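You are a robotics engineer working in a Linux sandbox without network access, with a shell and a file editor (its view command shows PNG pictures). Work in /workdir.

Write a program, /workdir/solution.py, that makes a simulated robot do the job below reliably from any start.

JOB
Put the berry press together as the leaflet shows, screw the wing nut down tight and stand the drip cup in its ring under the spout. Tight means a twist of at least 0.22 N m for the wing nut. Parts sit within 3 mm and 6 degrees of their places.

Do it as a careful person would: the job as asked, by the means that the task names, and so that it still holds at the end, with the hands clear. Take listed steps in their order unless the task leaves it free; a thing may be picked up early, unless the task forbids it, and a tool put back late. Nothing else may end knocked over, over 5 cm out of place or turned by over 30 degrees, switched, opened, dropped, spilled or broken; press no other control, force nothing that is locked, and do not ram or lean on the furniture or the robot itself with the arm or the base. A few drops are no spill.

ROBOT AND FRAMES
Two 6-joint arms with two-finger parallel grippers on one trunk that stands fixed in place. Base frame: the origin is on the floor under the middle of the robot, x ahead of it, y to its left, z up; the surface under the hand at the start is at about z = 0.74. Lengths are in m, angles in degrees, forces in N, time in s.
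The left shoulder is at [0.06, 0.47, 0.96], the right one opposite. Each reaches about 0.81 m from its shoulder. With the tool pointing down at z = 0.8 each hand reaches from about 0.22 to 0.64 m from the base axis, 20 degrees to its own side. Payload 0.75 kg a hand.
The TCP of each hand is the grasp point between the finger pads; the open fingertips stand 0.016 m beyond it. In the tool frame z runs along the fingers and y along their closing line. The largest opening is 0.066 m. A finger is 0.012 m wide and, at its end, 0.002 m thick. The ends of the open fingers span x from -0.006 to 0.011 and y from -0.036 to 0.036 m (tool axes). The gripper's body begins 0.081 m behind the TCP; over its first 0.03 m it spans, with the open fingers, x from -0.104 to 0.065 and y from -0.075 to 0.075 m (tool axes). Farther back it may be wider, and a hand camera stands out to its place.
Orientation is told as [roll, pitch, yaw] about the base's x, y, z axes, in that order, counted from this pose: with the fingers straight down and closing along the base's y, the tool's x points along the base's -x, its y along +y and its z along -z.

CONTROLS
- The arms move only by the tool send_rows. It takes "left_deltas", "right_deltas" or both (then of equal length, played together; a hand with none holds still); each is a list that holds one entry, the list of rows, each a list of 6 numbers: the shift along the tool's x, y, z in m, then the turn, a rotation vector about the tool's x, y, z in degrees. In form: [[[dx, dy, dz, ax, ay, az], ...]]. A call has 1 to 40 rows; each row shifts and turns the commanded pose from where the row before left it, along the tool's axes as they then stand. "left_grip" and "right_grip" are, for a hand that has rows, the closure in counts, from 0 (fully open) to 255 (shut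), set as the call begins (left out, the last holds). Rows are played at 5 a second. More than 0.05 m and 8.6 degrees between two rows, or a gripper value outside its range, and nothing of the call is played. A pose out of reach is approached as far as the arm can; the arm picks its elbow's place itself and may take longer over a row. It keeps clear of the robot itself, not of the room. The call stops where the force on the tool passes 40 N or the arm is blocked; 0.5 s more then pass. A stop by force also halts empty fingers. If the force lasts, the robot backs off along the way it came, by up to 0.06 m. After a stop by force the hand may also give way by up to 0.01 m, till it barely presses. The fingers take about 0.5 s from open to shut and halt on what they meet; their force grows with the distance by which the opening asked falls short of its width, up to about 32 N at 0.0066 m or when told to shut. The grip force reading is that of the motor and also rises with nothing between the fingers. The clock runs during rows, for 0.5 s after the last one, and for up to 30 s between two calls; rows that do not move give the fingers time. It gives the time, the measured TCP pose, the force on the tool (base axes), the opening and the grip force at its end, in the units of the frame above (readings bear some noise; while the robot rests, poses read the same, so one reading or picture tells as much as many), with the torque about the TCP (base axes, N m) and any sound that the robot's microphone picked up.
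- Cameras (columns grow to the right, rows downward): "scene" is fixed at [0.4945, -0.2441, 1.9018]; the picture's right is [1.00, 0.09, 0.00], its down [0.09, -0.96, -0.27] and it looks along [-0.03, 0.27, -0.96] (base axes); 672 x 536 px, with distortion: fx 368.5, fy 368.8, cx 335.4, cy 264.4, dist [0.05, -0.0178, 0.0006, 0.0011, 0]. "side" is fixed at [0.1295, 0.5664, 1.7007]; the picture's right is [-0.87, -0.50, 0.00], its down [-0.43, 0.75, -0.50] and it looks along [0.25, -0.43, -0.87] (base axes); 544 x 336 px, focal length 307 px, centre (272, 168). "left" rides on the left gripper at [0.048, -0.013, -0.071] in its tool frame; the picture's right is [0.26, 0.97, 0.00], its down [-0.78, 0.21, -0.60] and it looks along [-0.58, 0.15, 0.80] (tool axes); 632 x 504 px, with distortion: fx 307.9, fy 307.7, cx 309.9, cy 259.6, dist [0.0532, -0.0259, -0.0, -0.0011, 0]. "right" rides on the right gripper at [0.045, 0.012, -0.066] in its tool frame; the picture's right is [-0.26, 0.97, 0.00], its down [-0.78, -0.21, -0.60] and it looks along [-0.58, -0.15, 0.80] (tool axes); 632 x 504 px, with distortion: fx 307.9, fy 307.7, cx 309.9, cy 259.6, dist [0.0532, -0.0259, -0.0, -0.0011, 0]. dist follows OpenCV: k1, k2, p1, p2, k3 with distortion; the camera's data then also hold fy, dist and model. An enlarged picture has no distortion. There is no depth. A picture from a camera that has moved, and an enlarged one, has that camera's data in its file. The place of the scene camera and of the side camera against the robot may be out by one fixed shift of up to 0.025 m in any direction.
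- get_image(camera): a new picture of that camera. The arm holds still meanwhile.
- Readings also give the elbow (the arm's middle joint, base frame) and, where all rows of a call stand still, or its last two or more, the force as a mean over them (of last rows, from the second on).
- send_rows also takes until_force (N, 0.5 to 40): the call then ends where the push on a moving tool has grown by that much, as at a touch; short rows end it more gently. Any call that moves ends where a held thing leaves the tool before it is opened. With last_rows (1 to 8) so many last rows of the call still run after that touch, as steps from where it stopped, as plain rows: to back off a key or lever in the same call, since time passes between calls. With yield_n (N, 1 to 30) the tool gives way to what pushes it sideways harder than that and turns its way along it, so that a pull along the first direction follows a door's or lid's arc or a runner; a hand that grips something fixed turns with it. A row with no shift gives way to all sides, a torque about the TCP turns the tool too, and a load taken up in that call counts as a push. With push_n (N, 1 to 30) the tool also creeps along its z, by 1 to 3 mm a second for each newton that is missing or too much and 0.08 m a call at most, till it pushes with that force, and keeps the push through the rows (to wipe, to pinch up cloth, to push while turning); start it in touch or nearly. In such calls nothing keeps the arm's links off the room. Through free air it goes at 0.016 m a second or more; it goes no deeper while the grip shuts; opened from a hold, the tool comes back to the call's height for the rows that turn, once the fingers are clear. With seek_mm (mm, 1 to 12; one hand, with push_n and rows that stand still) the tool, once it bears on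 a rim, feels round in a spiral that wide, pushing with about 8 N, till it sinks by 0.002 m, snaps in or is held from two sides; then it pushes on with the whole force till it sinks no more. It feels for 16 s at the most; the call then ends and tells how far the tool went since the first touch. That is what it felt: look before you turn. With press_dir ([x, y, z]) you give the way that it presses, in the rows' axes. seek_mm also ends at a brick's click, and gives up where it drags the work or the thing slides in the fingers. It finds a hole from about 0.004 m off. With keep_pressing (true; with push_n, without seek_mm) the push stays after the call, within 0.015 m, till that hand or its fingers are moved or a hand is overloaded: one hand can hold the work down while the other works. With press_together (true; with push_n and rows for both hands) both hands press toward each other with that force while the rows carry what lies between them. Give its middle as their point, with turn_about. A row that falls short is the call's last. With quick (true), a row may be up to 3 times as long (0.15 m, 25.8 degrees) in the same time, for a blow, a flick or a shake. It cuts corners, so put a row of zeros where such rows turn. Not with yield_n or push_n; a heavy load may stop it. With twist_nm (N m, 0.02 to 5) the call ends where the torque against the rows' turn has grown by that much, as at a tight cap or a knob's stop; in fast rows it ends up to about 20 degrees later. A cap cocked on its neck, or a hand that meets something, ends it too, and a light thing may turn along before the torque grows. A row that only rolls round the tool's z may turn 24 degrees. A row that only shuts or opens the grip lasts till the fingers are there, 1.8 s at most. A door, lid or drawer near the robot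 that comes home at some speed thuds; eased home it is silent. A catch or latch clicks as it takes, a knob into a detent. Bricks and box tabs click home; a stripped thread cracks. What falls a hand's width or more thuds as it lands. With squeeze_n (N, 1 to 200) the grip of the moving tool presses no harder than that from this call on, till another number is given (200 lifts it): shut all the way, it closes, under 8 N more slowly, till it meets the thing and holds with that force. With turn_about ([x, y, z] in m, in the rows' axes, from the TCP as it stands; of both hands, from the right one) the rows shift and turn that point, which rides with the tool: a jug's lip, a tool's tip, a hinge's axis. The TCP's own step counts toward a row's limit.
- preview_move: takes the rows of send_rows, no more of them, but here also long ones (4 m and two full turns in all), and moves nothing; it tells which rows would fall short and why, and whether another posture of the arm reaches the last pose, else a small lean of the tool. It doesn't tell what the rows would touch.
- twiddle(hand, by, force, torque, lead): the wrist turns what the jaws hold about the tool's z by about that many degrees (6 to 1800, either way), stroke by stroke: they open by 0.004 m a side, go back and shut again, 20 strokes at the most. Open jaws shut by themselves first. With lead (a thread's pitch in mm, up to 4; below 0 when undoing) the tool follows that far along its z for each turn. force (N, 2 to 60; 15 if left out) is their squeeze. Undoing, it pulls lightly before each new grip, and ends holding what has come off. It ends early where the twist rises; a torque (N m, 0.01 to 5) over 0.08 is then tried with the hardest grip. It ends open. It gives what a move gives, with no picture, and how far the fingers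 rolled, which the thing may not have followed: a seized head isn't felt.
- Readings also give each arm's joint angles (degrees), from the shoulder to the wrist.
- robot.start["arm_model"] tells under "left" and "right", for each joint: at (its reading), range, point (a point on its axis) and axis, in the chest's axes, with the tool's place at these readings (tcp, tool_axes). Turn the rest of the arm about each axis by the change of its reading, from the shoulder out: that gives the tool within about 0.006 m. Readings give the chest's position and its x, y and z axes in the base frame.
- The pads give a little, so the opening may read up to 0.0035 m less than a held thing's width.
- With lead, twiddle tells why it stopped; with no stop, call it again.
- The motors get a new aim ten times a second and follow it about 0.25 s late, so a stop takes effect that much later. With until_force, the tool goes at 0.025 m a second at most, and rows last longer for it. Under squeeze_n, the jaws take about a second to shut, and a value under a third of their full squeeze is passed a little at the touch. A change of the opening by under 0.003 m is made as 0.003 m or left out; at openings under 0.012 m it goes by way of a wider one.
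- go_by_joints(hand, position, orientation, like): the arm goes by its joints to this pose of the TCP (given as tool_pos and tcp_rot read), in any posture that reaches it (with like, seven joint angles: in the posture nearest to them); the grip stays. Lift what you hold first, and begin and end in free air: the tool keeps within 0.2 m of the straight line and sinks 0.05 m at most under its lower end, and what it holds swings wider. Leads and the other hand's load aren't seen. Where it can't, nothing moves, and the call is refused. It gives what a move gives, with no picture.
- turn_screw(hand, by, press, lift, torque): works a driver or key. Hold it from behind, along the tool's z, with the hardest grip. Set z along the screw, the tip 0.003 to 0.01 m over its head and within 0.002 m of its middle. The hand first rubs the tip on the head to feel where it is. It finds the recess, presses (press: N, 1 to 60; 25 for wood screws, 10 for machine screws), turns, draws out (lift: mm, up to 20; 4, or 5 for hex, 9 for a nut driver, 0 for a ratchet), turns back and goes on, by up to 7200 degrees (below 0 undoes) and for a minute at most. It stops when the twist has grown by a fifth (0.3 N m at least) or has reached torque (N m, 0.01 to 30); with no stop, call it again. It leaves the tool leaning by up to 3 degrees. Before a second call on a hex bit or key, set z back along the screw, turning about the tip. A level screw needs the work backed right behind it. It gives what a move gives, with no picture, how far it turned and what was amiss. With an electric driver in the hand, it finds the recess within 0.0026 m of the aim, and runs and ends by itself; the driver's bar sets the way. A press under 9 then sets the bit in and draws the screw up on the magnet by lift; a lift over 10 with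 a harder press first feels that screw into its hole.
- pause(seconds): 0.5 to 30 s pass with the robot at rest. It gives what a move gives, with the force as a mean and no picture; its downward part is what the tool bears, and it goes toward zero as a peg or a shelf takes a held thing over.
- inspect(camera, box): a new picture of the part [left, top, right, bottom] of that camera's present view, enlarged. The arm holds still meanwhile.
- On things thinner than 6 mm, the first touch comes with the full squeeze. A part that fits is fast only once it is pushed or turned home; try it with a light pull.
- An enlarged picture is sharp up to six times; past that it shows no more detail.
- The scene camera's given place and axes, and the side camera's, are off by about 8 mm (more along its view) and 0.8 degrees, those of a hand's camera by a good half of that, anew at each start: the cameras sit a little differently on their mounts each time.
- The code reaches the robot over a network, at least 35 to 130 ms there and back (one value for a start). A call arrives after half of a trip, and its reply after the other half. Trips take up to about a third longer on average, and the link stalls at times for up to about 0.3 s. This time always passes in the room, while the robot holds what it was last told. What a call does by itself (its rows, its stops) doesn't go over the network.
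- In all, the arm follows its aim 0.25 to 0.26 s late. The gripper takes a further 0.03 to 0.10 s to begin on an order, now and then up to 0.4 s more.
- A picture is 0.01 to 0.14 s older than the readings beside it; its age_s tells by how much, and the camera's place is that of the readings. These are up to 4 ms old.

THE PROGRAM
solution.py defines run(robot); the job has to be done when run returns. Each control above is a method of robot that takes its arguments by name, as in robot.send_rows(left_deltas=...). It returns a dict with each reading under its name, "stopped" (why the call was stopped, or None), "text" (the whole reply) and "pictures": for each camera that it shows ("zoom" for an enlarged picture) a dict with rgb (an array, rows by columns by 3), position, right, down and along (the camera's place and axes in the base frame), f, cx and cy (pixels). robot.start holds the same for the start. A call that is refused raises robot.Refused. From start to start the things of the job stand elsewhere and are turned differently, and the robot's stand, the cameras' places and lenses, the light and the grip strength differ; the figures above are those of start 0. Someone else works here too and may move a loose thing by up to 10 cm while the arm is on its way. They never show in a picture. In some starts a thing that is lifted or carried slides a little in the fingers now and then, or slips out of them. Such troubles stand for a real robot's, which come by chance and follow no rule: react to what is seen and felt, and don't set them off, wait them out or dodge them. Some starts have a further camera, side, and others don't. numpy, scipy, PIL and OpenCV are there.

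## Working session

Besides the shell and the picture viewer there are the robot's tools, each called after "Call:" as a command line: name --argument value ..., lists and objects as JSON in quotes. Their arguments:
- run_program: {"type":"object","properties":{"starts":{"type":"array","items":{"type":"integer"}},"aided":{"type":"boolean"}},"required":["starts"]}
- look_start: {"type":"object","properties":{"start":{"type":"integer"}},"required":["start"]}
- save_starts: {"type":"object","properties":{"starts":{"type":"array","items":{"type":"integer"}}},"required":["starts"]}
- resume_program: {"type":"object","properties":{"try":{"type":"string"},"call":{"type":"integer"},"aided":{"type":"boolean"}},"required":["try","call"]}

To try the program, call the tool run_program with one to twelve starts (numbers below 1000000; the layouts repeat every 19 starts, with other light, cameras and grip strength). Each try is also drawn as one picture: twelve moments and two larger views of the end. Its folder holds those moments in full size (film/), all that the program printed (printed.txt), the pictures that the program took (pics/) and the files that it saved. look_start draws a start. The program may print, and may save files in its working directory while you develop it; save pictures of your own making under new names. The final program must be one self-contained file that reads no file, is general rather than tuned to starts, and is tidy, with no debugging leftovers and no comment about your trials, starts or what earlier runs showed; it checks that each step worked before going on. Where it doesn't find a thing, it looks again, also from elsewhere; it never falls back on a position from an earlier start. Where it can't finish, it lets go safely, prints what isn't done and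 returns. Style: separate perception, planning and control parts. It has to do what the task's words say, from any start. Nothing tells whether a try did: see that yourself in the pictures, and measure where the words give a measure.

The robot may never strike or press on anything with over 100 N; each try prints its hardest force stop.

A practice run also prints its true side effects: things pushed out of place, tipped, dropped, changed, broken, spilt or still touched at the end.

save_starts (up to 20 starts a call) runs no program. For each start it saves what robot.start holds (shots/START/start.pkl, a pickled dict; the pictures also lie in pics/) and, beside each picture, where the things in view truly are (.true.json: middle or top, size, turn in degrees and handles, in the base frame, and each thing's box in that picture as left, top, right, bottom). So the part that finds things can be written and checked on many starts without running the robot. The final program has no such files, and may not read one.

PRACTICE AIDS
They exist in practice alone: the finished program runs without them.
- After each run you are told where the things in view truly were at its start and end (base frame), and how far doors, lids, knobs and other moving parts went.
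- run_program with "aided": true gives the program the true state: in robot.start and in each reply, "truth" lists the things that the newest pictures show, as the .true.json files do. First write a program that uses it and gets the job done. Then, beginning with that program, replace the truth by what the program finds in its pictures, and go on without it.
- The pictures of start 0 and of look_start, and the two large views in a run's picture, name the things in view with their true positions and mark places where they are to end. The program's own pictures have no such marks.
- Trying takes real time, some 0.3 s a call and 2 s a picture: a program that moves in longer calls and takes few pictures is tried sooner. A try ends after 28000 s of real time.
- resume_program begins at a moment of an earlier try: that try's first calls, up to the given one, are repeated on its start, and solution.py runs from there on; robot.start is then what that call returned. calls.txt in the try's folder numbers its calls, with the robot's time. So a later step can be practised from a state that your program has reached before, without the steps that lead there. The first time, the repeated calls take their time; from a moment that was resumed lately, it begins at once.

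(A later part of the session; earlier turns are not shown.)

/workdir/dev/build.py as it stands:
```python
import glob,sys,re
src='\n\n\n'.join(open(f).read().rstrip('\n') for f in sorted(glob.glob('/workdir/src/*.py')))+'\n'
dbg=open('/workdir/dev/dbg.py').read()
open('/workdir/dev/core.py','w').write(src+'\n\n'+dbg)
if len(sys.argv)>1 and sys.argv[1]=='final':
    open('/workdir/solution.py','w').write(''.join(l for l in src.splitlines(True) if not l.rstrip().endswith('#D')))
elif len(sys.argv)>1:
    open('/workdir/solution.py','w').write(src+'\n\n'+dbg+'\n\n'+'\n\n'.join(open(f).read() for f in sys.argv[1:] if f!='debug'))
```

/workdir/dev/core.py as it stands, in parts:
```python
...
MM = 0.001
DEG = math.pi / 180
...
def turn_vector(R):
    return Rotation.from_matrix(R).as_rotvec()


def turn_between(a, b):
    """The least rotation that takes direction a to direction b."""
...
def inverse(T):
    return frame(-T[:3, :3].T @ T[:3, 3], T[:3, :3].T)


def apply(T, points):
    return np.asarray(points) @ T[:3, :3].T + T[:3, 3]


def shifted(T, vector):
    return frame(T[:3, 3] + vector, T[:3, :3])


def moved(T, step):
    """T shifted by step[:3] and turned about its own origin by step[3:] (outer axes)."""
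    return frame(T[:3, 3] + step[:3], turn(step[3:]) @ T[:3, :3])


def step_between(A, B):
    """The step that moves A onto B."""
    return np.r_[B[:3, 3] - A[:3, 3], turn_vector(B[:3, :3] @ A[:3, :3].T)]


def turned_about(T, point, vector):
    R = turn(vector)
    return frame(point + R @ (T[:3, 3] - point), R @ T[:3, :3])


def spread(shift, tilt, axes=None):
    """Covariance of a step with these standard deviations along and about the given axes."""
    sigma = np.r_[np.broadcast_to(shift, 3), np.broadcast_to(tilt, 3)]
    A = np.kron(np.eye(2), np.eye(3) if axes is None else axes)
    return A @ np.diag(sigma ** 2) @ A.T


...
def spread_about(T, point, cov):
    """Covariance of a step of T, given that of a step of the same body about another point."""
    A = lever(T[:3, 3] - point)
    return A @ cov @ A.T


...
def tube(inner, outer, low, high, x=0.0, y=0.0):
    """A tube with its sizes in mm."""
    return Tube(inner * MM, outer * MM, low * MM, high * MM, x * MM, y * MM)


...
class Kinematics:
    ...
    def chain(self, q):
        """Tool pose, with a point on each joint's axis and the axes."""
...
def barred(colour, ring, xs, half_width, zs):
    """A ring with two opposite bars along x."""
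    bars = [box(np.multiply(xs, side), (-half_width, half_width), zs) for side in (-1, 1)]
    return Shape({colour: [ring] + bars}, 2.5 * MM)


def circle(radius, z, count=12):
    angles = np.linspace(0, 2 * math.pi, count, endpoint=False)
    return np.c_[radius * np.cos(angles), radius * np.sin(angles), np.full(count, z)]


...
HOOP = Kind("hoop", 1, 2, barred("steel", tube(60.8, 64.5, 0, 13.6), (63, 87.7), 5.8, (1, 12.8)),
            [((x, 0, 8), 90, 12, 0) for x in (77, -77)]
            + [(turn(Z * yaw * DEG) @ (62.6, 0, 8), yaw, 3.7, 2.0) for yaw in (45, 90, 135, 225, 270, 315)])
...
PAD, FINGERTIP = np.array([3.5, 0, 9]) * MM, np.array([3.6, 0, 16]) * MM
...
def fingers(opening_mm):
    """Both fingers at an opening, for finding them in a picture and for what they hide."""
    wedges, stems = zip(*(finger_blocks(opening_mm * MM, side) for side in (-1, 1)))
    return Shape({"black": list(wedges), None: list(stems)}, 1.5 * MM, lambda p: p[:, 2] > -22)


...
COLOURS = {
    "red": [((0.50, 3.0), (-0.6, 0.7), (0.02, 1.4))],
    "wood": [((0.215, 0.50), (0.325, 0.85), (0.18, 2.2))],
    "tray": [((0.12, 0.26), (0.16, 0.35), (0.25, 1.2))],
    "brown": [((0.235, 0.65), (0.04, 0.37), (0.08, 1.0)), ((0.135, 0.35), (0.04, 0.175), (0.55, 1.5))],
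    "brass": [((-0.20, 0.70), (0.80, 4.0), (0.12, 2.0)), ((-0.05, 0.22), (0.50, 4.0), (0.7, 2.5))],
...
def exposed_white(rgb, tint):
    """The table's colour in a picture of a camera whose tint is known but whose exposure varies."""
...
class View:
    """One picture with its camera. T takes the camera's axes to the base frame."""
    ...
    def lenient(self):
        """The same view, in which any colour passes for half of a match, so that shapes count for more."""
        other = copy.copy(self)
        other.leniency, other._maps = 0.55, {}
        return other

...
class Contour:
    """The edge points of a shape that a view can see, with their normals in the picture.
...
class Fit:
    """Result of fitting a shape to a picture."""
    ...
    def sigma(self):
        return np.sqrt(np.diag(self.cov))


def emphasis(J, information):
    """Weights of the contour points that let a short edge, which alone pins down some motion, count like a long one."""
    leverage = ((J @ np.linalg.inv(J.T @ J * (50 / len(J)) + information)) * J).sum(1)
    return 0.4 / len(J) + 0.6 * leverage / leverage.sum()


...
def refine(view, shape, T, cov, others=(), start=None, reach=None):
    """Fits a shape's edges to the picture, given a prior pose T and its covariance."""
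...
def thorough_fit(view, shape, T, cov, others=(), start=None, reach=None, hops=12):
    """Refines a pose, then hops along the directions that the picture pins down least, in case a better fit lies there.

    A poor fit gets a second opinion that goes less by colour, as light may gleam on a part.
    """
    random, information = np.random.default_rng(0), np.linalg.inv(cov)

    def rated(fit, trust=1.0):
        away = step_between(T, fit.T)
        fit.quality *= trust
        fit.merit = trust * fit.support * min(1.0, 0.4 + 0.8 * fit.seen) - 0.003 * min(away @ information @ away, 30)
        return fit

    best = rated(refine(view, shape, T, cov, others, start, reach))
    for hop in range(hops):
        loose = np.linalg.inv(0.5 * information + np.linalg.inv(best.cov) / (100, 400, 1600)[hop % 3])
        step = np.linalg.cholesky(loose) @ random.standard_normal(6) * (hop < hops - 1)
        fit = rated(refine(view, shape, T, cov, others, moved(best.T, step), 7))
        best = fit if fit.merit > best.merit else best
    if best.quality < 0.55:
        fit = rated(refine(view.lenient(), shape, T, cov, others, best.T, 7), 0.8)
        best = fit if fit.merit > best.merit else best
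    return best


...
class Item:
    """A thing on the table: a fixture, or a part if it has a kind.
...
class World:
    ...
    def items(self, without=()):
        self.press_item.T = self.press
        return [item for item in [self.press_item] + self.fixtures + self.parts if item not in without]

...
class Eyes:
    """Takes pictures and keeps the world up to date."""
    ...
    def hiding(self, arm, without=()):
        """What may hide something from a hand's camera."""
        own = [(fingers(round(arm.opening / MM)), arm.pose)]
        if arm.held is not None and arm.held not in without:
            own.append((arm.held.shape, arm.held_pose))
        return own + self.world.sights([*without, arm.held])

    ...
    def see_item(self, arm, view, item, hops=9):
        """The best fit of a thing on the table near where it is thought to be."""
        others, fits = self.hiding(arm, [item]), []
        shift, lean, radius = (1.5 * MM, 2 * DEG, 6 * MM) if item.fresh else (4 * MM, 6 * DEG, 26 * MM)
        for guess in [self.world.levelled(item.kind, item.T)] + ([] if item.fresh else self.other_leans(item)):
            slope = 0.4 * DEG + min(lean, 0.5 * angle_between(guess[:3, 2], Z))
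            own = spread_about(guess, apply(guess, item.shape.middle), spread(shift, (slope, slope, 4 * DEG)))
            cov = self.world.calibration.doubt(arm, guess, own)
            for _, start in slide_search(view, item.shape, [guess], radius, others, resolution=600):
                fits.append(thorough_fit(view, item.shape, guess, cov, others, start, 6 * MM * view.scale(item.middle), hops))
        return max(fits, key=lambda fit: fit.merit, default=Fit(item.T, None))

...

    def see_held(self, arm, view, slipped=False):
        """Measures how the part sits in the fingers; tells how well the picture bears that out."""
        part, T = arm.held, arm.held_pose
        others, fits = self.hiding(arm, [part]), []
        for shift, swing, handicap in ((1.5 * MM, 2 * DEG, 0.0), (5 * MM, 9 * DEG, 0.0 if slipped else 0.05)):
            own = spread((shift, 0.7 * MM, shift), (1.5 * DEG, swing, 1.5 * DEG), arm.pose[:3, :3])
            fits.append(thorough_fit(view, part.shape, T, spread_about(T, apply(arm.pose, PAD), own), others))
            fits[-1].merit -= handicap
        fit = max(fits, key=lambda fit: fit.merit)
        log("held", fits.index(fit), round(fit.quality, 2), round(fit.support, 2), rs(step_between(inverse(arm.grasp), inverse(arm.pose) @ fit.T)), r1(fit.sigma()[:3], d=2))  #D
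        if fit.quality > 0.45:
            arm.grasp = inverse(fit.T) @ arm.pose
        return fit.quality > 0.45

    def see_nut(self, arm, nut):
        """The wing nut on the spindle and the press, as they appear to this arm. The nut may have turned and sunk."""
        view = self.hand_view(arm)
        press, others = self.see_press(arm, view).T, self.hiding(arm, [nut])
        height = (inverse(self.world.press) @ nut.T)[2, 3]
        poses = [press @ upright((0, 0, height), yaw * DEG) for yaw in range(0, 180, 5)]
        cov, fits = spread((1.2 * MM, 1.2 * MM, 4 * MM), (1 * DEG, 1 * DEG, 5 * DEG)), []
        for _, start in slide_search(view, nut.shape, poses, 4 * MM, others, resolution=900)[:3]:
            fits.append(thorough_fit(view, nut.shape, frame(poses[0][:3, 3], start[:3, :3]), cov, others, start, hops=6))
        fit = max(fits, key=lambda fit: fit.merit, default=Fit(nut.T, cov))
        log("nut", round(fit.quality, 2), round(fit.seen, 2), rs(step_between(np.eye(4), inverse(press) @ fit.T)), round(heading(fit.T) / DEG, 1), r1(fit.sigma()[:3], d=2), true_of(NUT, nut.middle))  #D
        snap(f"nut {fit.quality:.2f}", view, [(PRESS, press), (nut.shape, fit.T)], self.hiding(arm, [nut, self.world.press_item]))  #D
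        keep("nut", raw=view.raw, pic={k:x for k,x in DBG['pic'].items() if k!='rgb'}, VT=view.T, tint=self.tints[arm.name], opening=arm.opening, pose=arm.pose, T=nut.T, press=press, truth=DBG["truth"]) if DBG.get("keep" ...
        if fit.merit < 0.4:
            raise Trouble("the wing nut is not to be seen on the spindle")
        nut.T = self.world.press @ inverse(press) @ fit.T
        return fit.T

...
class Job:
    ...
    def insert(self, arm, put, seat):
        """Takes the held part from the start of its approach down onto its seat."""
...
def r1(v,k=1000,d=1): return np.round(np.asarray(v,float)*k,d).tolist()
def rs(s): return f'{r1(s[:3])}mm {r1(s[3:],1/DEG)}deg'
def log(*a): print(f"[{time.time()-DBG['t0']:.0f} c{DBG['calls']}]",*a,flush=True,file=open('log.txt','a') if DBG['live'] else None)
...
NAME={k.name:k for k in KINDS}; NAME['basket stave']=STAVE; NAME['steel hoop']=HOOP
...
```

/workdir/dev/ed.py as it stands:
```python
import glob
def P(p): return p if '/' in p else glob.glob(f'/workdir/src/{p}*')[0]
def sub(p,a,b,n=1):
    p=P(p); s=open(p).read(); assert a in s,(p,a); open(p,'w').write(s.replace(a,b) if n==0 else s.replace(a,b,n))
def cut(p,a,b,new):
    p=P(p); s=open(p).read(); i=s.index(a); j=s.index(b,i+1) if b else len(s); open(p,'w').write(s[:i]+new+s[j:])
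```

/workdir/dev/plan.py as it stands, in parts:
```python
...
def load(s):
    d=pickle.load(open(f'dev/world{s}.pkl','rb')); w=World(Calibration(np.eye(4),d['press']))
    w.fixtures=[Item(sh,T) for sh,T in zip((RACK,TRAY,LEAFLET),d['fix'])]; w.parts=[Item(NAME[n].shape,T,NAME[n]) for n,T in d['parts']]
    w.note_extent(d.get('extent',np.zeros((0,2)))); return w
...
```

View /tmp/v.jpg

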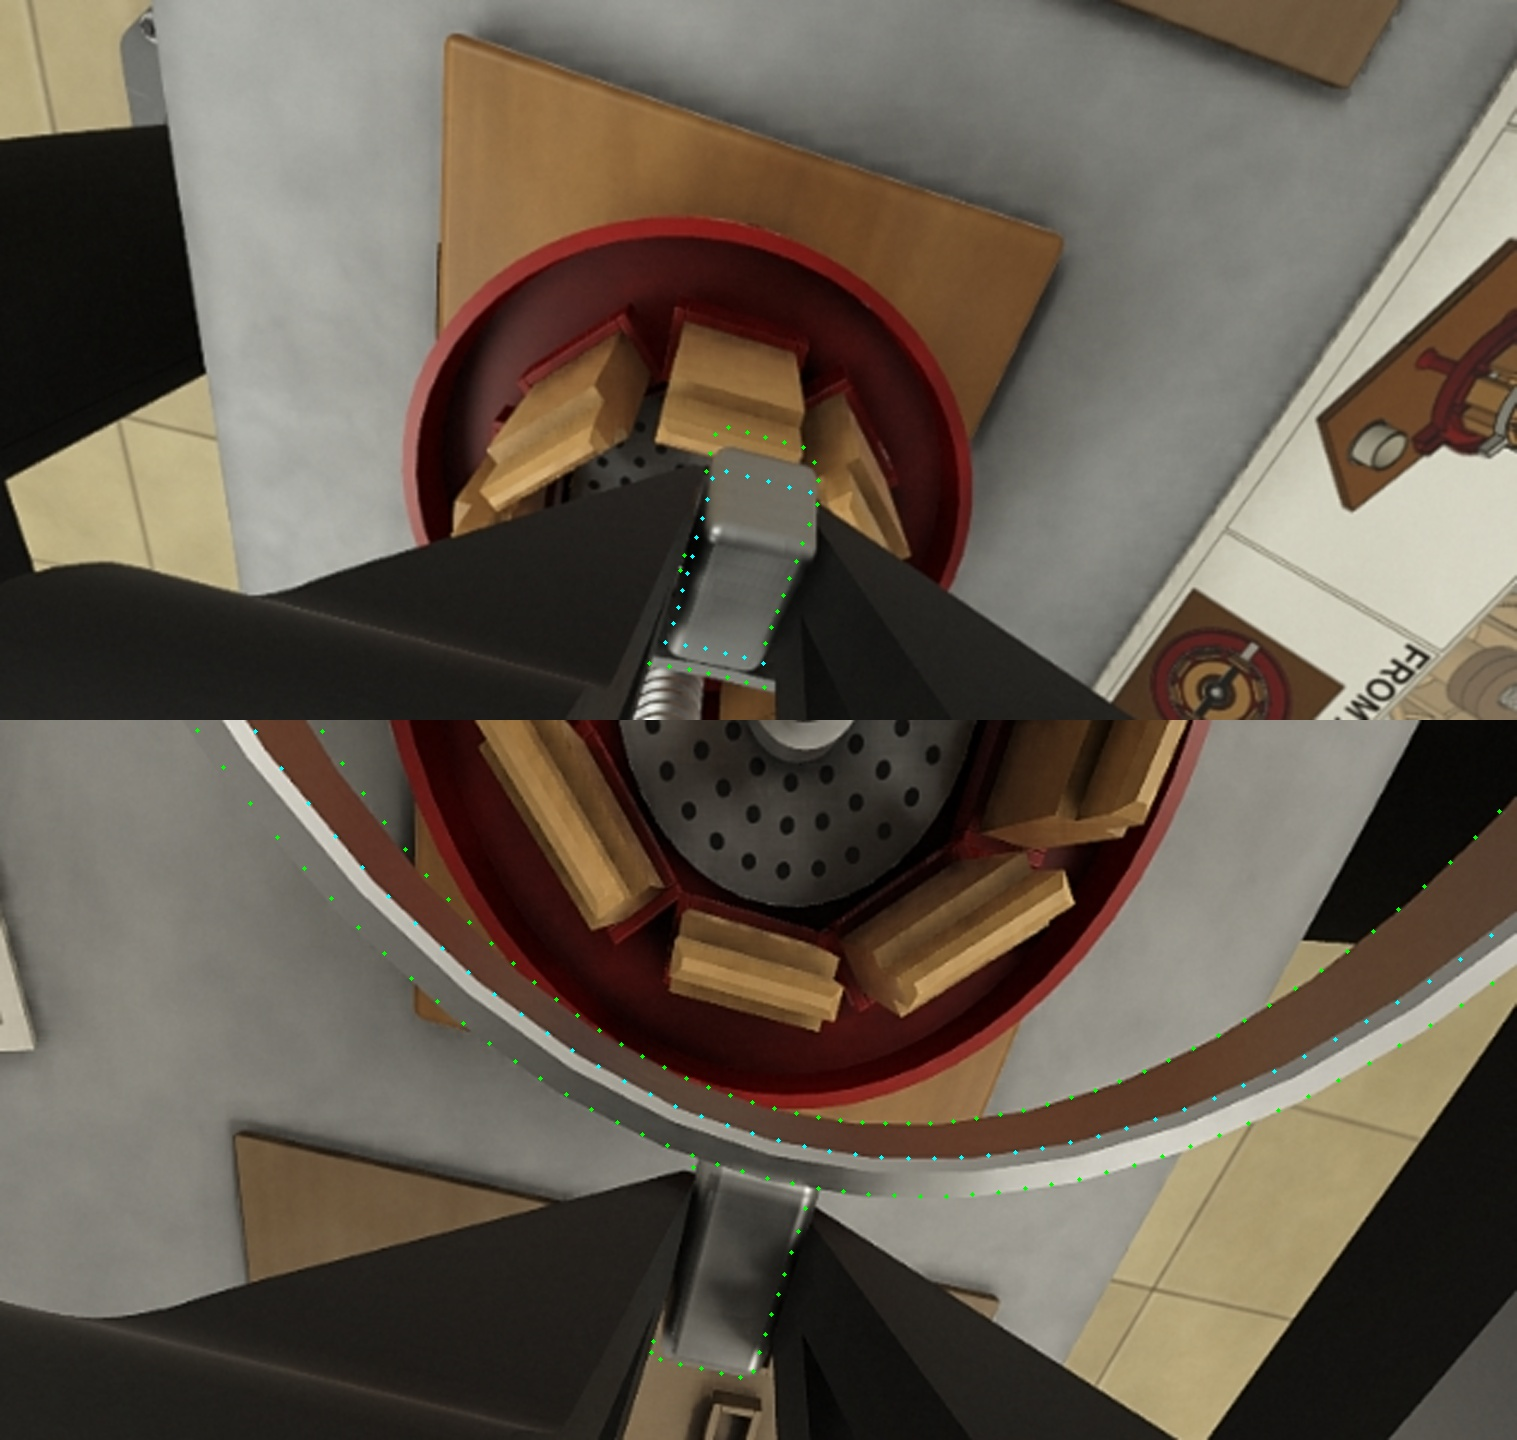

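```bash
cd /workdir; cat > /tmp/a.py <<'E'
import sys,glob; sys.path.insert(0,'dev')
from core import *
import core, pickle
L=pickle.load(open('/tmp/hooplooks.pkl','rb'))
COLOURS['shiny']=COLOURS['steel']+[((0.2,0.95),(0.0,0.8),(0.1,0.9))]
shapes={'cur':HOOP.shape,
 'shiny':barred("shiny", tube(60.8, 64.5, 0, 13.6), (63, 87.7), 5.8, (1, 12.8)),
 'shiny2':barred("shiny", tube(60.3, 64.5, 0, 14), (63, 88), 6, (1, 13)),
}
seen=set(); R={k:[] for k in shapes}
for f in L:
    run=f.split('/')[1]
    if run in ('029_start23','032_start29','037_start31','030_start39') or sum(r==run for r,_ in seen)>=2: continue
    seen.add((run,f)); k=pickle.load(open(f,'rb'))
    if k['opening']<6*MM: continue
    v=View(dict(k['pic'],rgb=k['raw']),exposed_white(k['raw'],k['tint']),k['T'])
    pose=k['pose']; others=[(fingers(round(k['opening']/MM)),pose)]
    G=inverse(k['P'])@pose
    G=turned_about(G,apply(G,PAD),turn_vector(turn_between(G[:3,1],Y*np.sign(G[1,1]))))
    p=apply(G,PAD); G=shifted(G,np.array([0,-p[1],8.6*MM-p[2]])); T=pose@inverse(G)
    s=run[4:]+' '
    for n,sh in shapes.items():
        own=spread((1.5*MM,.7*MM,1.5*MM),(1.5*DEG,2*DEG,1.5*DEG),pose[:3,:3])
        fit=thorough_fit(v,sh,T,spread_about(T,apply(pose,PAD),own),others)
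        st=step_between(inverse(pose)@T,inverse(pose)@fit.T); p=apply(inverse(fit.T)@pose,PAD)
        s+=f"| {fit.quality:.2f} {r1(st[3:],1/DEG)} {r1(p[1:])} "; R[n].append([fit.quality,*st[3:]/DEG,*p[1:]/MM])
    print(s)
for n in R: print(n,np.mean(R[n],0).round(2),np.std(R[n],0).round(2))
E
OMP_NUM_THREADS=1 python3 /tmp/a.py
```

```text
start33 | 0.65 [-0.5, 0.1, 0.5] [0.7, 5.7] | 0.64 [-0.6, -0.0, 0.6] [0.6, 6.0] | 0.67 [-0.5, -0.6, 0.0] [0.3, 8.3] 
start33 | 0.62 [-1.3, -0.1, 1.2] [0.3, 6.8] | 0.63 [-1.1, -0.2, 1.0] [0.3, 6.9] | 0.61 [1.8, -0.5, -2.0] [-0.9, 8.1] 
start35 | 0.63 [-0.5, 0.0, -0.5] [0.7, 5.2] | 0.62 [-0.5, -0.0, -0.5] [0.7, 5.3] | 0.63 [-0.6, -0.8, -0.3] [0.3, 7.9] 
start35 | 0.61 [-1.0, -0.8, 2.1] [0.2, 6.2] | 0.60 [-0.8, -0.8, 2.1] [0.2, 6.2] | 0.54 [-1.1, -1.0, 2.1] [0.2, 7.1] 
start37 | 0.72 [-1.3, 0.0, 0.0] [0.8, 7.1] | 0.82 [-1.9, -0.3, -0.3] [0.7, 7.3] | 0.75 [-3.8, -0.4, -1.2] [0.3, 9.4] 
start37 | 0.67 [-0.7, 0.1, 0.4] [1.1, 6.7] | 0.84 [-1.6, -0.1, -0.1] [0.9, 6.7] | 0.78 [-1.6, -0.5, 0.0] [0.9, 7.8] 
start24 | 0.66 [-0.3, -0.0, 0.4] [0.6, 7.0] | 0.65 [-0.2, -0.0, 0.3] [0.6, 7.0] | 0.63 [-0.3, -0.7, -0.1] [0.2, 9.5] 
start24 | 0.54 [-0.5, -0.1, 0.6] [0.4, 7.2] | 0.58 [0.3, -0.3, 0.5] [0.5, 7.2] | 0.66 [0.5, 0.5, -0.3] [1.3, 5.5] 
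start38 | 0.65 [-1.4, -0.0, -0.1] [0.9, 8.0] | 0.82 [-2.2, -0.3, -0.5] [0.8, 8.2] | 0.74 [-2.2, -0.7, -0.3] [1.0, 8.7] 
start38 | 0.72 [-1.1, 0.1, -0.0] [1.0, 7.9] | 0.89 [-1.8, -0.2, -0.3] [0.9, 7.9] | 0.77 [-1.8, -0.6, -0.2] [1.1, 8.4] 
start40 | 0.75 [-1.7, -0.1, 0.2] [0.9, 6.6] | 0.75 [-1.7, -0.1, 0.2] [0.9, 6.6] | 0.62 [-1.8, -0.0, 0.4] [1.0, 7.4] 
start40 | 0.84 [-1.7, 0.2, 0.3] [1.0, 6.3] | 0.84 [-1.7, 0.2, 0.3] [1.0, 6.3] | 0.66 [-2.1, 0.3, 0.3] [1.1, 7.5] 
start41 | 0.52 [-2.5, -0.4, 0.3] [0.9, 7.0] | 0.76 [-3.3, -0.9, -0.2] [0.9, 6.8] | 0.74 [-3.1, -1.5, 0.1] [1.2, 6.5] 
start41 | 0.55 [-2.7, 0.3, 0.1] [0.8, 7.6] | 0.71 [-3.2, 0.2, -0.1] [0.8, 7.6] | 0.70 [-2.3, 0.0, 0.3] [1.1, 7.7] 
start25 | 0.79 [0.1, 0.0, 0.2] [0.9, 6.1] | 0.76 [-0.1, -0.0, 0.4] [0.8, 6.3] | 0.79 [-0.4, -0.7, -0.0] [0.4, 8.9] 
start25 | 0.69 [-0.4, -0.1, 0.6] [0.7, 6.5] | 0.71 [-0.3, -0.1, 0.3] [0.8, 6.4] | 0.74 [-0.6, -0.7, -0.1] [0.4, 9.0] 
start26 | 0.64 [-0.5, 0.0, -0.0] [0.0, 5.6] | 0.78 [-1.9, -0.2, -0.3] [0.2, 6.4] | 0.78 [-2.4, -0.6, -0.3] [0.5, 7.1] 
start26 | 0.69 [-1.2, 0.3, -0.2] [0.1, 6.0] | 0.84 [-1.9, -0.1, -0.2] [0.4, 6.2] | 0.77 [-3.5, -0.3, -0.8] [0.2, 7.9] 
start47 | 0.79 [-0.8, -0.1, 0.0] [0.7, 8.4] | 0.80 [-1.0, -0.3, -0.1] [0.7, 8.4] | 0.71 [-2.6, -0.8, -0.7] [0.6, 10.6] 
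start47 | 0.69 [0.2, 0.1, 0.6] [0.8, 8.1] | 0.78 [-0.5, -0.5, 0.2] [0.8, 8.0] | 0.66 [-2.1, -1.1, -0.5] [0.7, 9.9] 
start30 | 0.73 [-0.6, -0.2, -0.0] [0.6, 8.0] | 0.72 [-0.6, -0.2, 0.1] [0.7, 7.9] | 0.65 [-0.4, -0.7, 0.4] [0.9, 8.1] 
start30 | 0.61 [-0.6, 0.3, 0.0] [0.7, 7.8] | 0.73 [-0.6, 0.3, -0.0] [0.7, 7.8] | 0.66 [-1.3, 0.1, -0.2] [0.8, 7.8] 
start32 | 0.63 [-1.2, -0.1, -0.2] [0.8, 8.5] | 0.80 [-1.8, -0.4, -0.3] [0.8, 8.7] | 0.76 [-3.6, -0.4, -0.8] [0.7, 10.5] 
start32 | 0.70 [-0.8, 0.1, -0.1] [0.9, 8.7] | 0.90 [-1.6, -0.5, -0.4] [0.8, 8.5] | 0.78 [-2.0, -0.9, -0.2] [0.9, 9.5] 
start34 | 0.84 [-1.1, -0.1, 0.0] [0.7, 9.0] | 0.83 [-1.2, -0.1, -0.0] [0.7, 9.0] | 0.69 [-2.8, -1.0, -0.7] [0.6, 10.5] 
start34 | 0.71 [-0.7, 0.1, 0.2] [0.7, 9.3] | 0.83 [-1.5, -0.4, -0.2] [0.5, 9.6] | 0.62 [-1.8, -0.3, -0.3] [0.5, 11.0] 
start36 | 0.80 [-1.8, -0.2, 0.0] [0.6, 4.6] | 0.79 [-1.8, -0.2, 0.1] [0.6, 4.6] | 0.62 [-1.9, -0.8, 0.3] [0.9, 4.6] 
start36 | 0.83 [-1.7, 0.2, -0.1] [0.5, 4.9] | 0.83 [-1.7, 0.1, -0.1] [0.5, 4.8] | 0.65 [-1.6, -0.3, 0.4] [0.8, 4.8] 
start42 | 0.61 [-2.3, 0.0, 0.1] [0.7, 7.5] | 0.76 [-2.5, -0.2, 0.0] [0.8, 7.4] | 0.72 [-4.3, -0.2, -0.6] [0.6, 9.1] 
start42 | 0.63 [-1.2, 0.3, 0.4] [0.9, 7.1] | 0.85 [-1.8, -0.6, 0.2] [0.9, 6.5] | 0.71 [-1.2, -0.7, -0.3] [-0.0, 7.1] 
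start43 | 0.60 [-3.1, -0.3, -0.4] [0.5, 7.8] | 0.72 [-3.0, -0.1, -0.6] [0.5, 7.2] | 0.71 [-4.6, -0.1, -1.0] [0.4, 9.1] 
start43 | 0.57 [-2.4, -0.2, -0.3] [0.7, 6.7] | 0.75 [-2.5, -0.6, -0.3] [0.8, 6.3] | 0.67 [-3.0, 0.1, -0.5] [0.6, 8.4] 
start44 | 0.59 [-2.9, -0.2, -0.0] [0.6, 7.3] | 0.71 [-3.3, -0.5, -0.3] [0.6, 7.1] | 0.69 [-5.6, -0.3, -1.0] [0.4, 9.6] 
start44 | 0.55 [-1.5, 0.3, 0.4] [0.9, 6.4] | 0.73 [-3.2, -0.3, -0.2] [0.7, 6.8] | 0.68 [-1.8, -0.6, 0.4] [1.1, 7.0] 
start45 | 0.71 [-1.1, -0.1, 0.2] [0.6, 6.4] | 0.85 [-1.6, -0.3, -0.1] [0.5, 6.6] | 0.75 [-3.1, -0.3, -0.6] [0.3, 8.6] 
start45 | 0.78 [-1.7, 0.2, -0.2] [0.4, 7.2] | 0.82 [-1.7, 0.1, -0.2] [0.4, 7.2] | 0.77 [-2.4, -1.0, -0.3] [0.5, 7.3] 
cur [ 0.68 -1.24 -0.    0.19  0.68  7.03] [0.09 0.81 0.21 0.45 0.25 1.1 ]
shiny [ 0.76 -1.57 -0.22  0.03  0.67  7.06] [0.08 0.95 0.27 0.49 0.21 1.08]
shiny2 [ 0.7  -2.   -0.5  -0.23  0.6   8.22] [0.06 1.45 0.41 0.65 0.42 1.48]
```

```bash
cd /workdir; cat src/37_detect.py; cat dev/worlds.py; sed -n 1,60p dev/det.py
```

```text
ON_TABLE = spread((5 * MM, 5 * MM, 1 * MM), (0.1 * DEG, 0.1 * DEG, 2 * DEG))


def press_guesses(view):
    """Rough poses of the press, from the largest red patches in a view."""
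    mask = cv2.morphologyEx(np.uint8(view.colour_map("red") > 0.5), cv2.MORPH_OPEN, np.ones((5, 5)))
    _, _, stats, middles = cv2.connectedComponentsWithStats(mask)
    for k in np.argsort(-stats[1:, 4])[:2] + 1:
        place = view.at_height(middles[k], TABLE_Z + DISH_FLOOR)[0] - DISH_FLOOR * Z
        poses = [upright(place, yaw * DEG) for yaw in range(0, 360, 6)]
        for _, T in slide_search(view, PRESS, poses, 25 * MM, resolution=400)[:1]:
            yield T


def find_press(view, others=()):
    """A first calibration from the press in the overhead view, or None. Other views may show where to look."""
    for source in (view, *others):
        for T in press_guesses(source):
            calibration = Calibration(view.T, T)
            fit = refine(view, PRESS, T, calibration.doubt(None, T), reach=10 if source is view else 30)
            if fit.quality > (0.55 if source is view else 0.45):
                calibration.learn(None, fit, T)
                return calibration
    return None


def find_fixtures(view, world):
    """Finds the two trays beside the press and the leaflet behind it. The trays level the scene camera."""
    calibration, found = world.calibration, []
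    for shape, places in ((RACK, [(-0.3, 0)]), (TRAY, [(0.33, 0)]), (LEAFLET, [(-0.22, 0.27), (0, 0.27), (0.22, 0.27)])):
        view.T, hits = calibration.scene, []
        for x, y in places:
            poses = [world.press @ upright([x, y, 0], yaw * DEG) for yaw in range(-21, 22, 3)]
            hits += slide_search(view, shape, poses, 130 * MM, resolution=300)[:1]
        for _, T in sorted(hits, key=lambda pair: -pair[0])[:1]:
            fit = refine(view, shape, T, calibration.doubt(None, T, ON_TABLE), reach=14)
            if fit.quality > 0.45:
                found.append((shape, inverse(view.T) @ fit.T))
                if shape is not LEAFLET:
                    calibration.learn(None, fit, T, ON_TABLE)
    view.T = calibration.scene
    for shape, seen in found:
        T = view.T @ seen
        world.fixtures.append(Item(shape, upright([*T[:2, 3], TABLE_Z], heading(T))))


def bare_table(view, world):
    """Points of the smooth grey surface that reaches in between the things, kept well inside its edges."""
    log = np.log(cv2.resize(view.rgb, None, fx=0.25, fy=0.25, interpolation=cv2.INTER_AREA) + 0.03)
    rough = cv2.morphologyEx(log, cv2.MORPH_GRADIENT, np.ones((3, 3))).max(2)
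    plain = (np.abs(np.diff(log, axis=2)).max(2) < 0.08) & (np.abs(log[..., 1]) < 0.5) & (rough < 0.06)
    _, labels = cv2.connectedComponents(cv2.erode(np.uint8(plain), np.ones((2, 2))), connectivity=4)
    cells = np.argwhere(cv2.erode(np.uint8(plain), np.ones((7, 7))))[::5]
    points, labels = view.at_height(4.0 * cells[:, ::-1], TABLE_Z), labels[tuple(cells.T)]
    return points[np.isin(labels, labels[world.on_table(points, -20 * MM)]), :2]


def fit_resting(view, world, kind, T, others, worth):
    """Refines a rough pose of a part on the table, and rates how well it explains the picture."""
    lying = T[2, 2] < 0.9
    for again in range(2):
        start = world.rest(kind, T, view.eye)
        slope = 7 * DEG if lying else 1 * DEG + 0.3 * angle_between(start[:3, 2], Z)
        cov = spread_about(start, start[:3, 3] if lying else apply(start, kind.shape.middle),
                           spread((3 * MM, 3 * MM, 1.5 * MM), (slope, slope, 6 * DEG)))
        fit = refine(view, kind.shape, start, cov, others)
        T = fit.T
        if fit.merit < 0.35:
            break
        if kind is HOOP and not again:
            turns = [T @ upright((0, 0, 0), yaw * DEG) for yaw in range(0, 180, 3)]
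            T = slide_search(view, LUGS, turns, 0, resolution=1000)[0][1]
    contour = Contour(view, kind.shape, fit.T, others, 100)
    if len(contour) < 12:
        return Fit(T, cov)
    fit.merit *= min(1.0, 0.15 + view.sample(worth, (contour.pixels - 3 * contour.normals)[None]).mean())
    if kind is STAVE:
        beyond = (contour.pixels + 4 * contour.normals)[None]
        outside = view.sample(np.uint8(view.outline(kind.shape, fit.T)), beyond) == 0
        spill = view.sample(view.colour_map(kind.colour), beyond) * (view.sample(worth, beyond) > 0.9)
        fit.merit *= 1 - 0.6 * spill[outside].sum() / (outside.sum() + 1)
        if 0.12 < fit.T[2, 2] < 0.9 and not world.props_up(kind, fit.T):
            fit.merit *= 0.8
    inside = np.min([item.distance(apply(fit.T, kind.points)) for item in world.items()], axis=0)
    inside = (inside < -1.5 * MM) & (apply(fit.T, kind.points)[:, 2] > TABLE_Z + 10 * MM)
    fit.merit *= 1 - min(0.5, 2 * inside.mean())
    fit.merit *= 0.8 ** sum(item.kind is kind and np.linalg.norm(item.middle - apply(fit.T, kind.shape.middle)) < 25 * MM
                            for item in world.letdowns)
    return fit


def detect(view, world, kind, lying=False, least=0.5):
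    """Adds to the world the parts of a kind that it lacks and that the view shows."""
    worth = np.ones((view.height, view.width), np.float32)
    for item in world.items():
        if item.kind or item.shape in (PRESS_BULK, LEAFLET):
            worth[view.outline(item.shape, item.T)] = 0.0 if item.kind is kind else 0.45
    cell = float(np.clip(4 * MM * (view.eye[2] - TABLE_Z) / kind.height, 25 * MM, 110 * MM))
    cells = [np.array([x, y, TABLE_Z]) for x in np.arange(0.16 + cell, 0.8 + cell, 1.8 * cell)
             for y in np.arange(-0.8 + cell, 0.8 + cell, 1.8 * cell)]
    hunches = {}
    while sum(part.kind is kind for part in world.parts) < kind.count:
        others, fresh = world.sights(), cv2.integral(view.colour_map(kind.colour) * (worth > 0.9))
        for k, place in enumerate(cells):
            if k not in hunches:
                hunches[k] = [fit_resting(view, world, kind, T, others, worth)
                              for T in rough_poses(view, kind, place, cell, lying, worth, fresh)]
        best = max(itertools.chain(*hunches.values()), key=lambda fit: fit.merit, default=None)
        if best is None or best.merit < least:
            return
        part = Item(kind.shape, best.T, kind)
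        part.merit = best.merit  #D
        world.parts.append(part)
        worth[view.outline(part.shape, part.T)] = 0
        hunches = {k: fits for k, fits in hunches.items()
                   if all(np.linalg.norm(apply(fit.T, kind.shape.middle) - part.middle) > 55 * MM for fit in fits)}


def rough_poses(view, kind, place, cell, lying, worth, fresh):
    """Likely poses of a kind near a place. fresh sums up the unexplained pixels of its colour."""
    middle = place + Z * kind.height / 2
    pixel, scale = view.project(middle), view.scale(middle)
    (u0, v0), (u1, v1) = (np.clip(pixel + side * cell * scale, 0, (view.width, view.height)).astype(int)
                          for side in (-1, 1))
    if view.depth(middle) < 0.05 or fresh[v1, u1] - fresh[v0, u1] - fresh[v1, u0] + fresh[v0, u0] < 1e-4 * scale ** 2:
        return []
    found = []
    for postures in kind.postures if lying else kind.postures[:1]:
        poses = [frame(place - R @ kind.shape.middle * [1, 1, 0] + Z * (4 * MM - (kind.shape.corners @ R[2]).min()), R)
                 for R in postures]
        found += slide_search(view, kind.shape, poses, cell, worth=worth)[:3 if kind is STAVE else 1]
    bar = max([0.25] + [0.75 * score for score, _ in found])
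    return [T for score, T in found if score > bar]


def detect_all(view, world):
    """Looks for all missing parts that are plain to see."""
    for kind in (PLATE, SIEVE, CUP, SPACER, WASHER, NUT, HOOP, STAVE):
        detect(view, world, kind, least=0.66 if kind is STAVE else 0.5)
    detect(view, world, STAVE, lying=True, least=0.6)
import sys,time; sys.path.insert(0,'dev')
from det import *
for s in eval(sys.argv[1]):
    p,truth,wide=pickle.load(open(f'dev/mos{s}.pkl','rb')); v,w=survey(p)
    d=np.median([min((q.middle-t['centre'] for q in w.parts if q.kind is NAME[t['name']]),key=np.linalg.norm) for t in truth],0); d[2]=0
    pickle.dump(dict(press=shifted(w.press,-d),fix=[shifted(i.T,-d) for i in w.fixtures],parts=[(q.kind.name,shifted(q.T,-d)) for q in w.parts]),open(f'dev/world{s}.pkl','wb'))
import sys,time; sys.path.insert(0,'dev')
from core import *; from viz import *
NAME={k.name:k for k in KINDS}; NAME['basket stave']=STAVE; NAME['steel hoop']=HOOP
def survey(p):
    v=View(p,white_point(p['rgb'][250:750,400:1700]))
    cal=find_press(v); v.T=cal.scene; w=World(cal)
    find_fixtures(v,w); detect_all(v,w)
    return v,w
def report(s,w,truth):
    pairs=[]
    for t in truth:
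        c=[q for q in w.parts if q.kind is NAME[t['name']]]
        q=min(c,key=lambda q:np.linalg.norm(q.middle-t['centre'])) if c else None
        pairs.append((t,q))
    d=np.array([q.middle-t['centre'] for t,q in pairs if q]); P=np.array([t['centre'] for t,q in pairs if q]); ok=np.linalg.norm(d-np.median(d,0),axis=1)<.02
    A=np.c_[np.ones(len(P)),P[:,:2]]; C=np.linalg.lstsq(A[ok],d[ok],rcond=None)[0]; C[:,2]=0
    out=[]
    for t,q in pairs:
        if q is None: out.append(f"MISSING {t['name']}"); continue
        e=(q.middle-t['centre']-np.r_[1,t['centre'][:2]]@C)*1000; tilt=angle_between(q.T[:3,2],Z)/DEG
        ye=wrap(heading(q.T)/DEG-t['yaw'],180) if q.kind.fold and t['tilt']<25 else 0
        if np.linalg.norm(e)>4 or abs(tilt-t['tilt'])>6 or abs(ye)>7 or q.merit<.55: out.append(f"{t['name']}@{t['centre'][:2]} e{np.round(e)} tilt {tilt:.0f}/{t['tilt']} yaw {ye:.0f} m{q.merit:.2f}")
    print(s,len(w.fixtures),len(w.parts),'|'.join(out),flush=True)
if __name__=='__main__':
    for s in eval(sys.argv[1]):
        p,truth,wide=pickle.load(open(f'dev/mos{s}.pkl','rb')); t=time.time()
        v,w=survey(p); print(round(time.time()-t),end='s '); report(s,w,truth)
        im=draw(v,[(i.shape,i.T,(0,255,0)) for i in w.fixtures+w.parts],k=1)
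        cv2.imwrite(f'dev/det{s}.png',im[100:900,100:2000])
```

```bash
cd /workdir; cat > /tmp/e.py <<'E'
import sys; sys.path.insert(0,'dev')
from ed import *
cut('38','    def see_held(','    def see_nut(','''    def see_held(self, arm, view):
        """Measures how the part sits in the fingers, where it may have swivelled; tells whether it can be made out."""
        part, T, pad = arm.held, arm.held_pose, apply(arm.pose, PAD)
        others = self.hiding(arm, [part])
        view = view.lenient() if part.kind is HOOP else view  # The hoop mirrors the colours round it.

        def fitted(guess, shift, swing, handicap, hops=12):
            own = spread((shift, 0.7 * MM, shift), (1.5 * DEG, swing, 1.5 * DEG), arm.pose[:3, :3])
            fit = thorough_fit(view, part.shape, guess, spread_about(guess, pad, own), others, hops=hops)
            fit.merit -= handicap
            return fit

        fit = best_of([fitted(T, 1.5 * MM, 2 * DEG, 0.0), fitted(T, 5 * MM, 9 * DEG, 0.05)])
        if fit.quality < 0.5:
            guesses = [turned_about(T, pad, arm.pose[:3, 1] * angle * DEG) for angle in range(-96, 97, 8)]
            far = best_of([fitted(guess, 4 * MM, 4 * DEG, 0.0, 1) for guess in guesses])
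            fit = best_of([fit, fitted(far.T, 3 * MM, 3 * DEG, 0.12)])
        log("held", round(fit.quality, 2), round(fit.support, 2), rs(step_between(inverse(arm.grasp), inverse(arm.pose) @ fit.T)), r1(fit.sigma()[:3], d=2))  #D
        if fit.quality > 0.45:
            arm.grasp = inverse(fit.T) @ arm.pose
        return fit.quality > 0.45

''')
sub('30','''def emphasis(J, information):''','''def best_of(fits, default=None):
    return max(fits, key=lambda fit: fit.merit, default=default)


def emphasis(J, information):''')
sub('38','return max(fits, key=lambda fit: fit.merit, default=Fit(item.T, None))','return best_of(fits, Fit(item.T, None))')
sub('38','fit = max(fits, key=lambda fit: fit.merit, default=Fit(nut.T, cov))','fit = best_of(fits, Fit(nut.T, cov))')
sub('37','best = max(itertools.chain(*hunches.values()), key=lambda fit: fit.merit, default=None)','best = best_of(itertools.chain(*hunches.values()))')
sub('30','''        fit = rated(refine(view, shape, T, cov, others, moved(best.T, step), 7))
        best = fit if fit.merit > best.merit else best
''','''        best = best_of([best, rated(refine(view, shape, T, cov, others, moved(best.T, step), 7))])
''')
sub('30','''        fit = rated(refine(view.lenient(), shape, T, cov, others, best.T, 7), 0.8)
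        best = fit if fit.merit > best.merit else best
''','''        best = best_of([best, rated(refine(view.lenient(), shape, T, cov, others, best.T, 7), 0.8)])
''')
E
python3 /tmp/e.py; python3 dev/build.py; cat > /tmp/a.py <<'E'
import sys,glob,time; sys.path.insert(0,'dev')
from core import *
import core, pickle, types
class A: pass
def test(f,G=None):
    k=pickle.load(open(f,'rb')); kind=NAME[k['kind']]
    v=View(dict(k['pic'],rgb=k['raw']),exposed_white(k['raw'],k['tint']),k['T'])
    a=A(); a.pose=k['pose']; a.grasp=inverse(k['P'])@a.pose if G is None else G; a.held_pose=a.pose@inverse(a.grasp); a.held=Item(kind.shape,a.held_pose,kind); a.opening=k['opening']
    e=A(); e.hiding=lambda arm,w:[(fingers(round(arm.opening/MM)),arm.pose)]
    t=time.time(); print(f[5:],kind.name,end=' '); G0=a.grasp; Eyes.see_held(e,a,v); 
    im=np.ascontiguousarray(k['raw'][:,:,::-1])
    for p in Contour(v,kind.shape,a.pose@inverse(a.grasp),e.hiding(a,0),700).pixels: cv2.circle(im,(int(p[0]*8),int(p[1]*8)),7,(0,255,0),-1,cv2.LINE_AA,3)
    return G0,im
if __name__=='__main__':
    G,_=test('runs/037_start31/k0386_look.pkl'); ims=[]
    for n in (386,387,390,395,399,403): ims.append(test(f'runs/037_start31/k{n:04d}_look.pkl',G)[1][:330])
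    cv2.imwrite('/tmp/v.jpg',np.vstack([np.hstack(ims[k:k+2]) for k in (0,2,4)]))
E
OMP_NUM_THREADS=1 python3 /tmp/a.py
```

```text
037_start31/k0386_look.pkl hoop [2 c0] held 0.63 0.68 [-13.5, 0.3, 48.9]mm [1.7, -32.3, 1.4]deg [0.08, 0.24, 0.28]
037_start31/k0386_look.pkl hoop [4 c0] held 0.63 0.68 [-13.5, 0.3, 48.9]mm [1.7, -32.3, 1.4]deg [0.08, 0.24, 0.28]
037_start31/k0387_look.pkl hoop [6 c0] held 0.7 0.7 [-13.7, -0.2, 50.2]mm [-0.4, -33.9, 0.1]deg [0.08, 0.24, 0.27]
037_start31/k0390_look.pkl hoop [8 c0] held 0.62 0.67 [-16.5, 0.2, 53.5]mm [0.9, -35.1, 0.8]deg [0.08, 0.26, 0.29]
037_start31/k0395_look.pkl hoop [9 c0] held 0.76 0.71 [-3.0, -0.8, 26.9]mm [-2.0, -16.2, -0.3]deg [0.18, 0.15, 0.25]
037_start31/k0399_look.pkl hoop [11 c0] held 0.77 0.79 [-107.2, -0.1, 87.0]mm [0.2, -108.0, 1.1]deg [0.16, 0.16, 0.43]
037_start31/k0403_look.pkl hoop [14 c0] held 0.77 0.78 [-108.4, 0.0, 86.7]mm [-0.1, -108.9, 1.0]deg [0.17, 0.17, 0.47]
```

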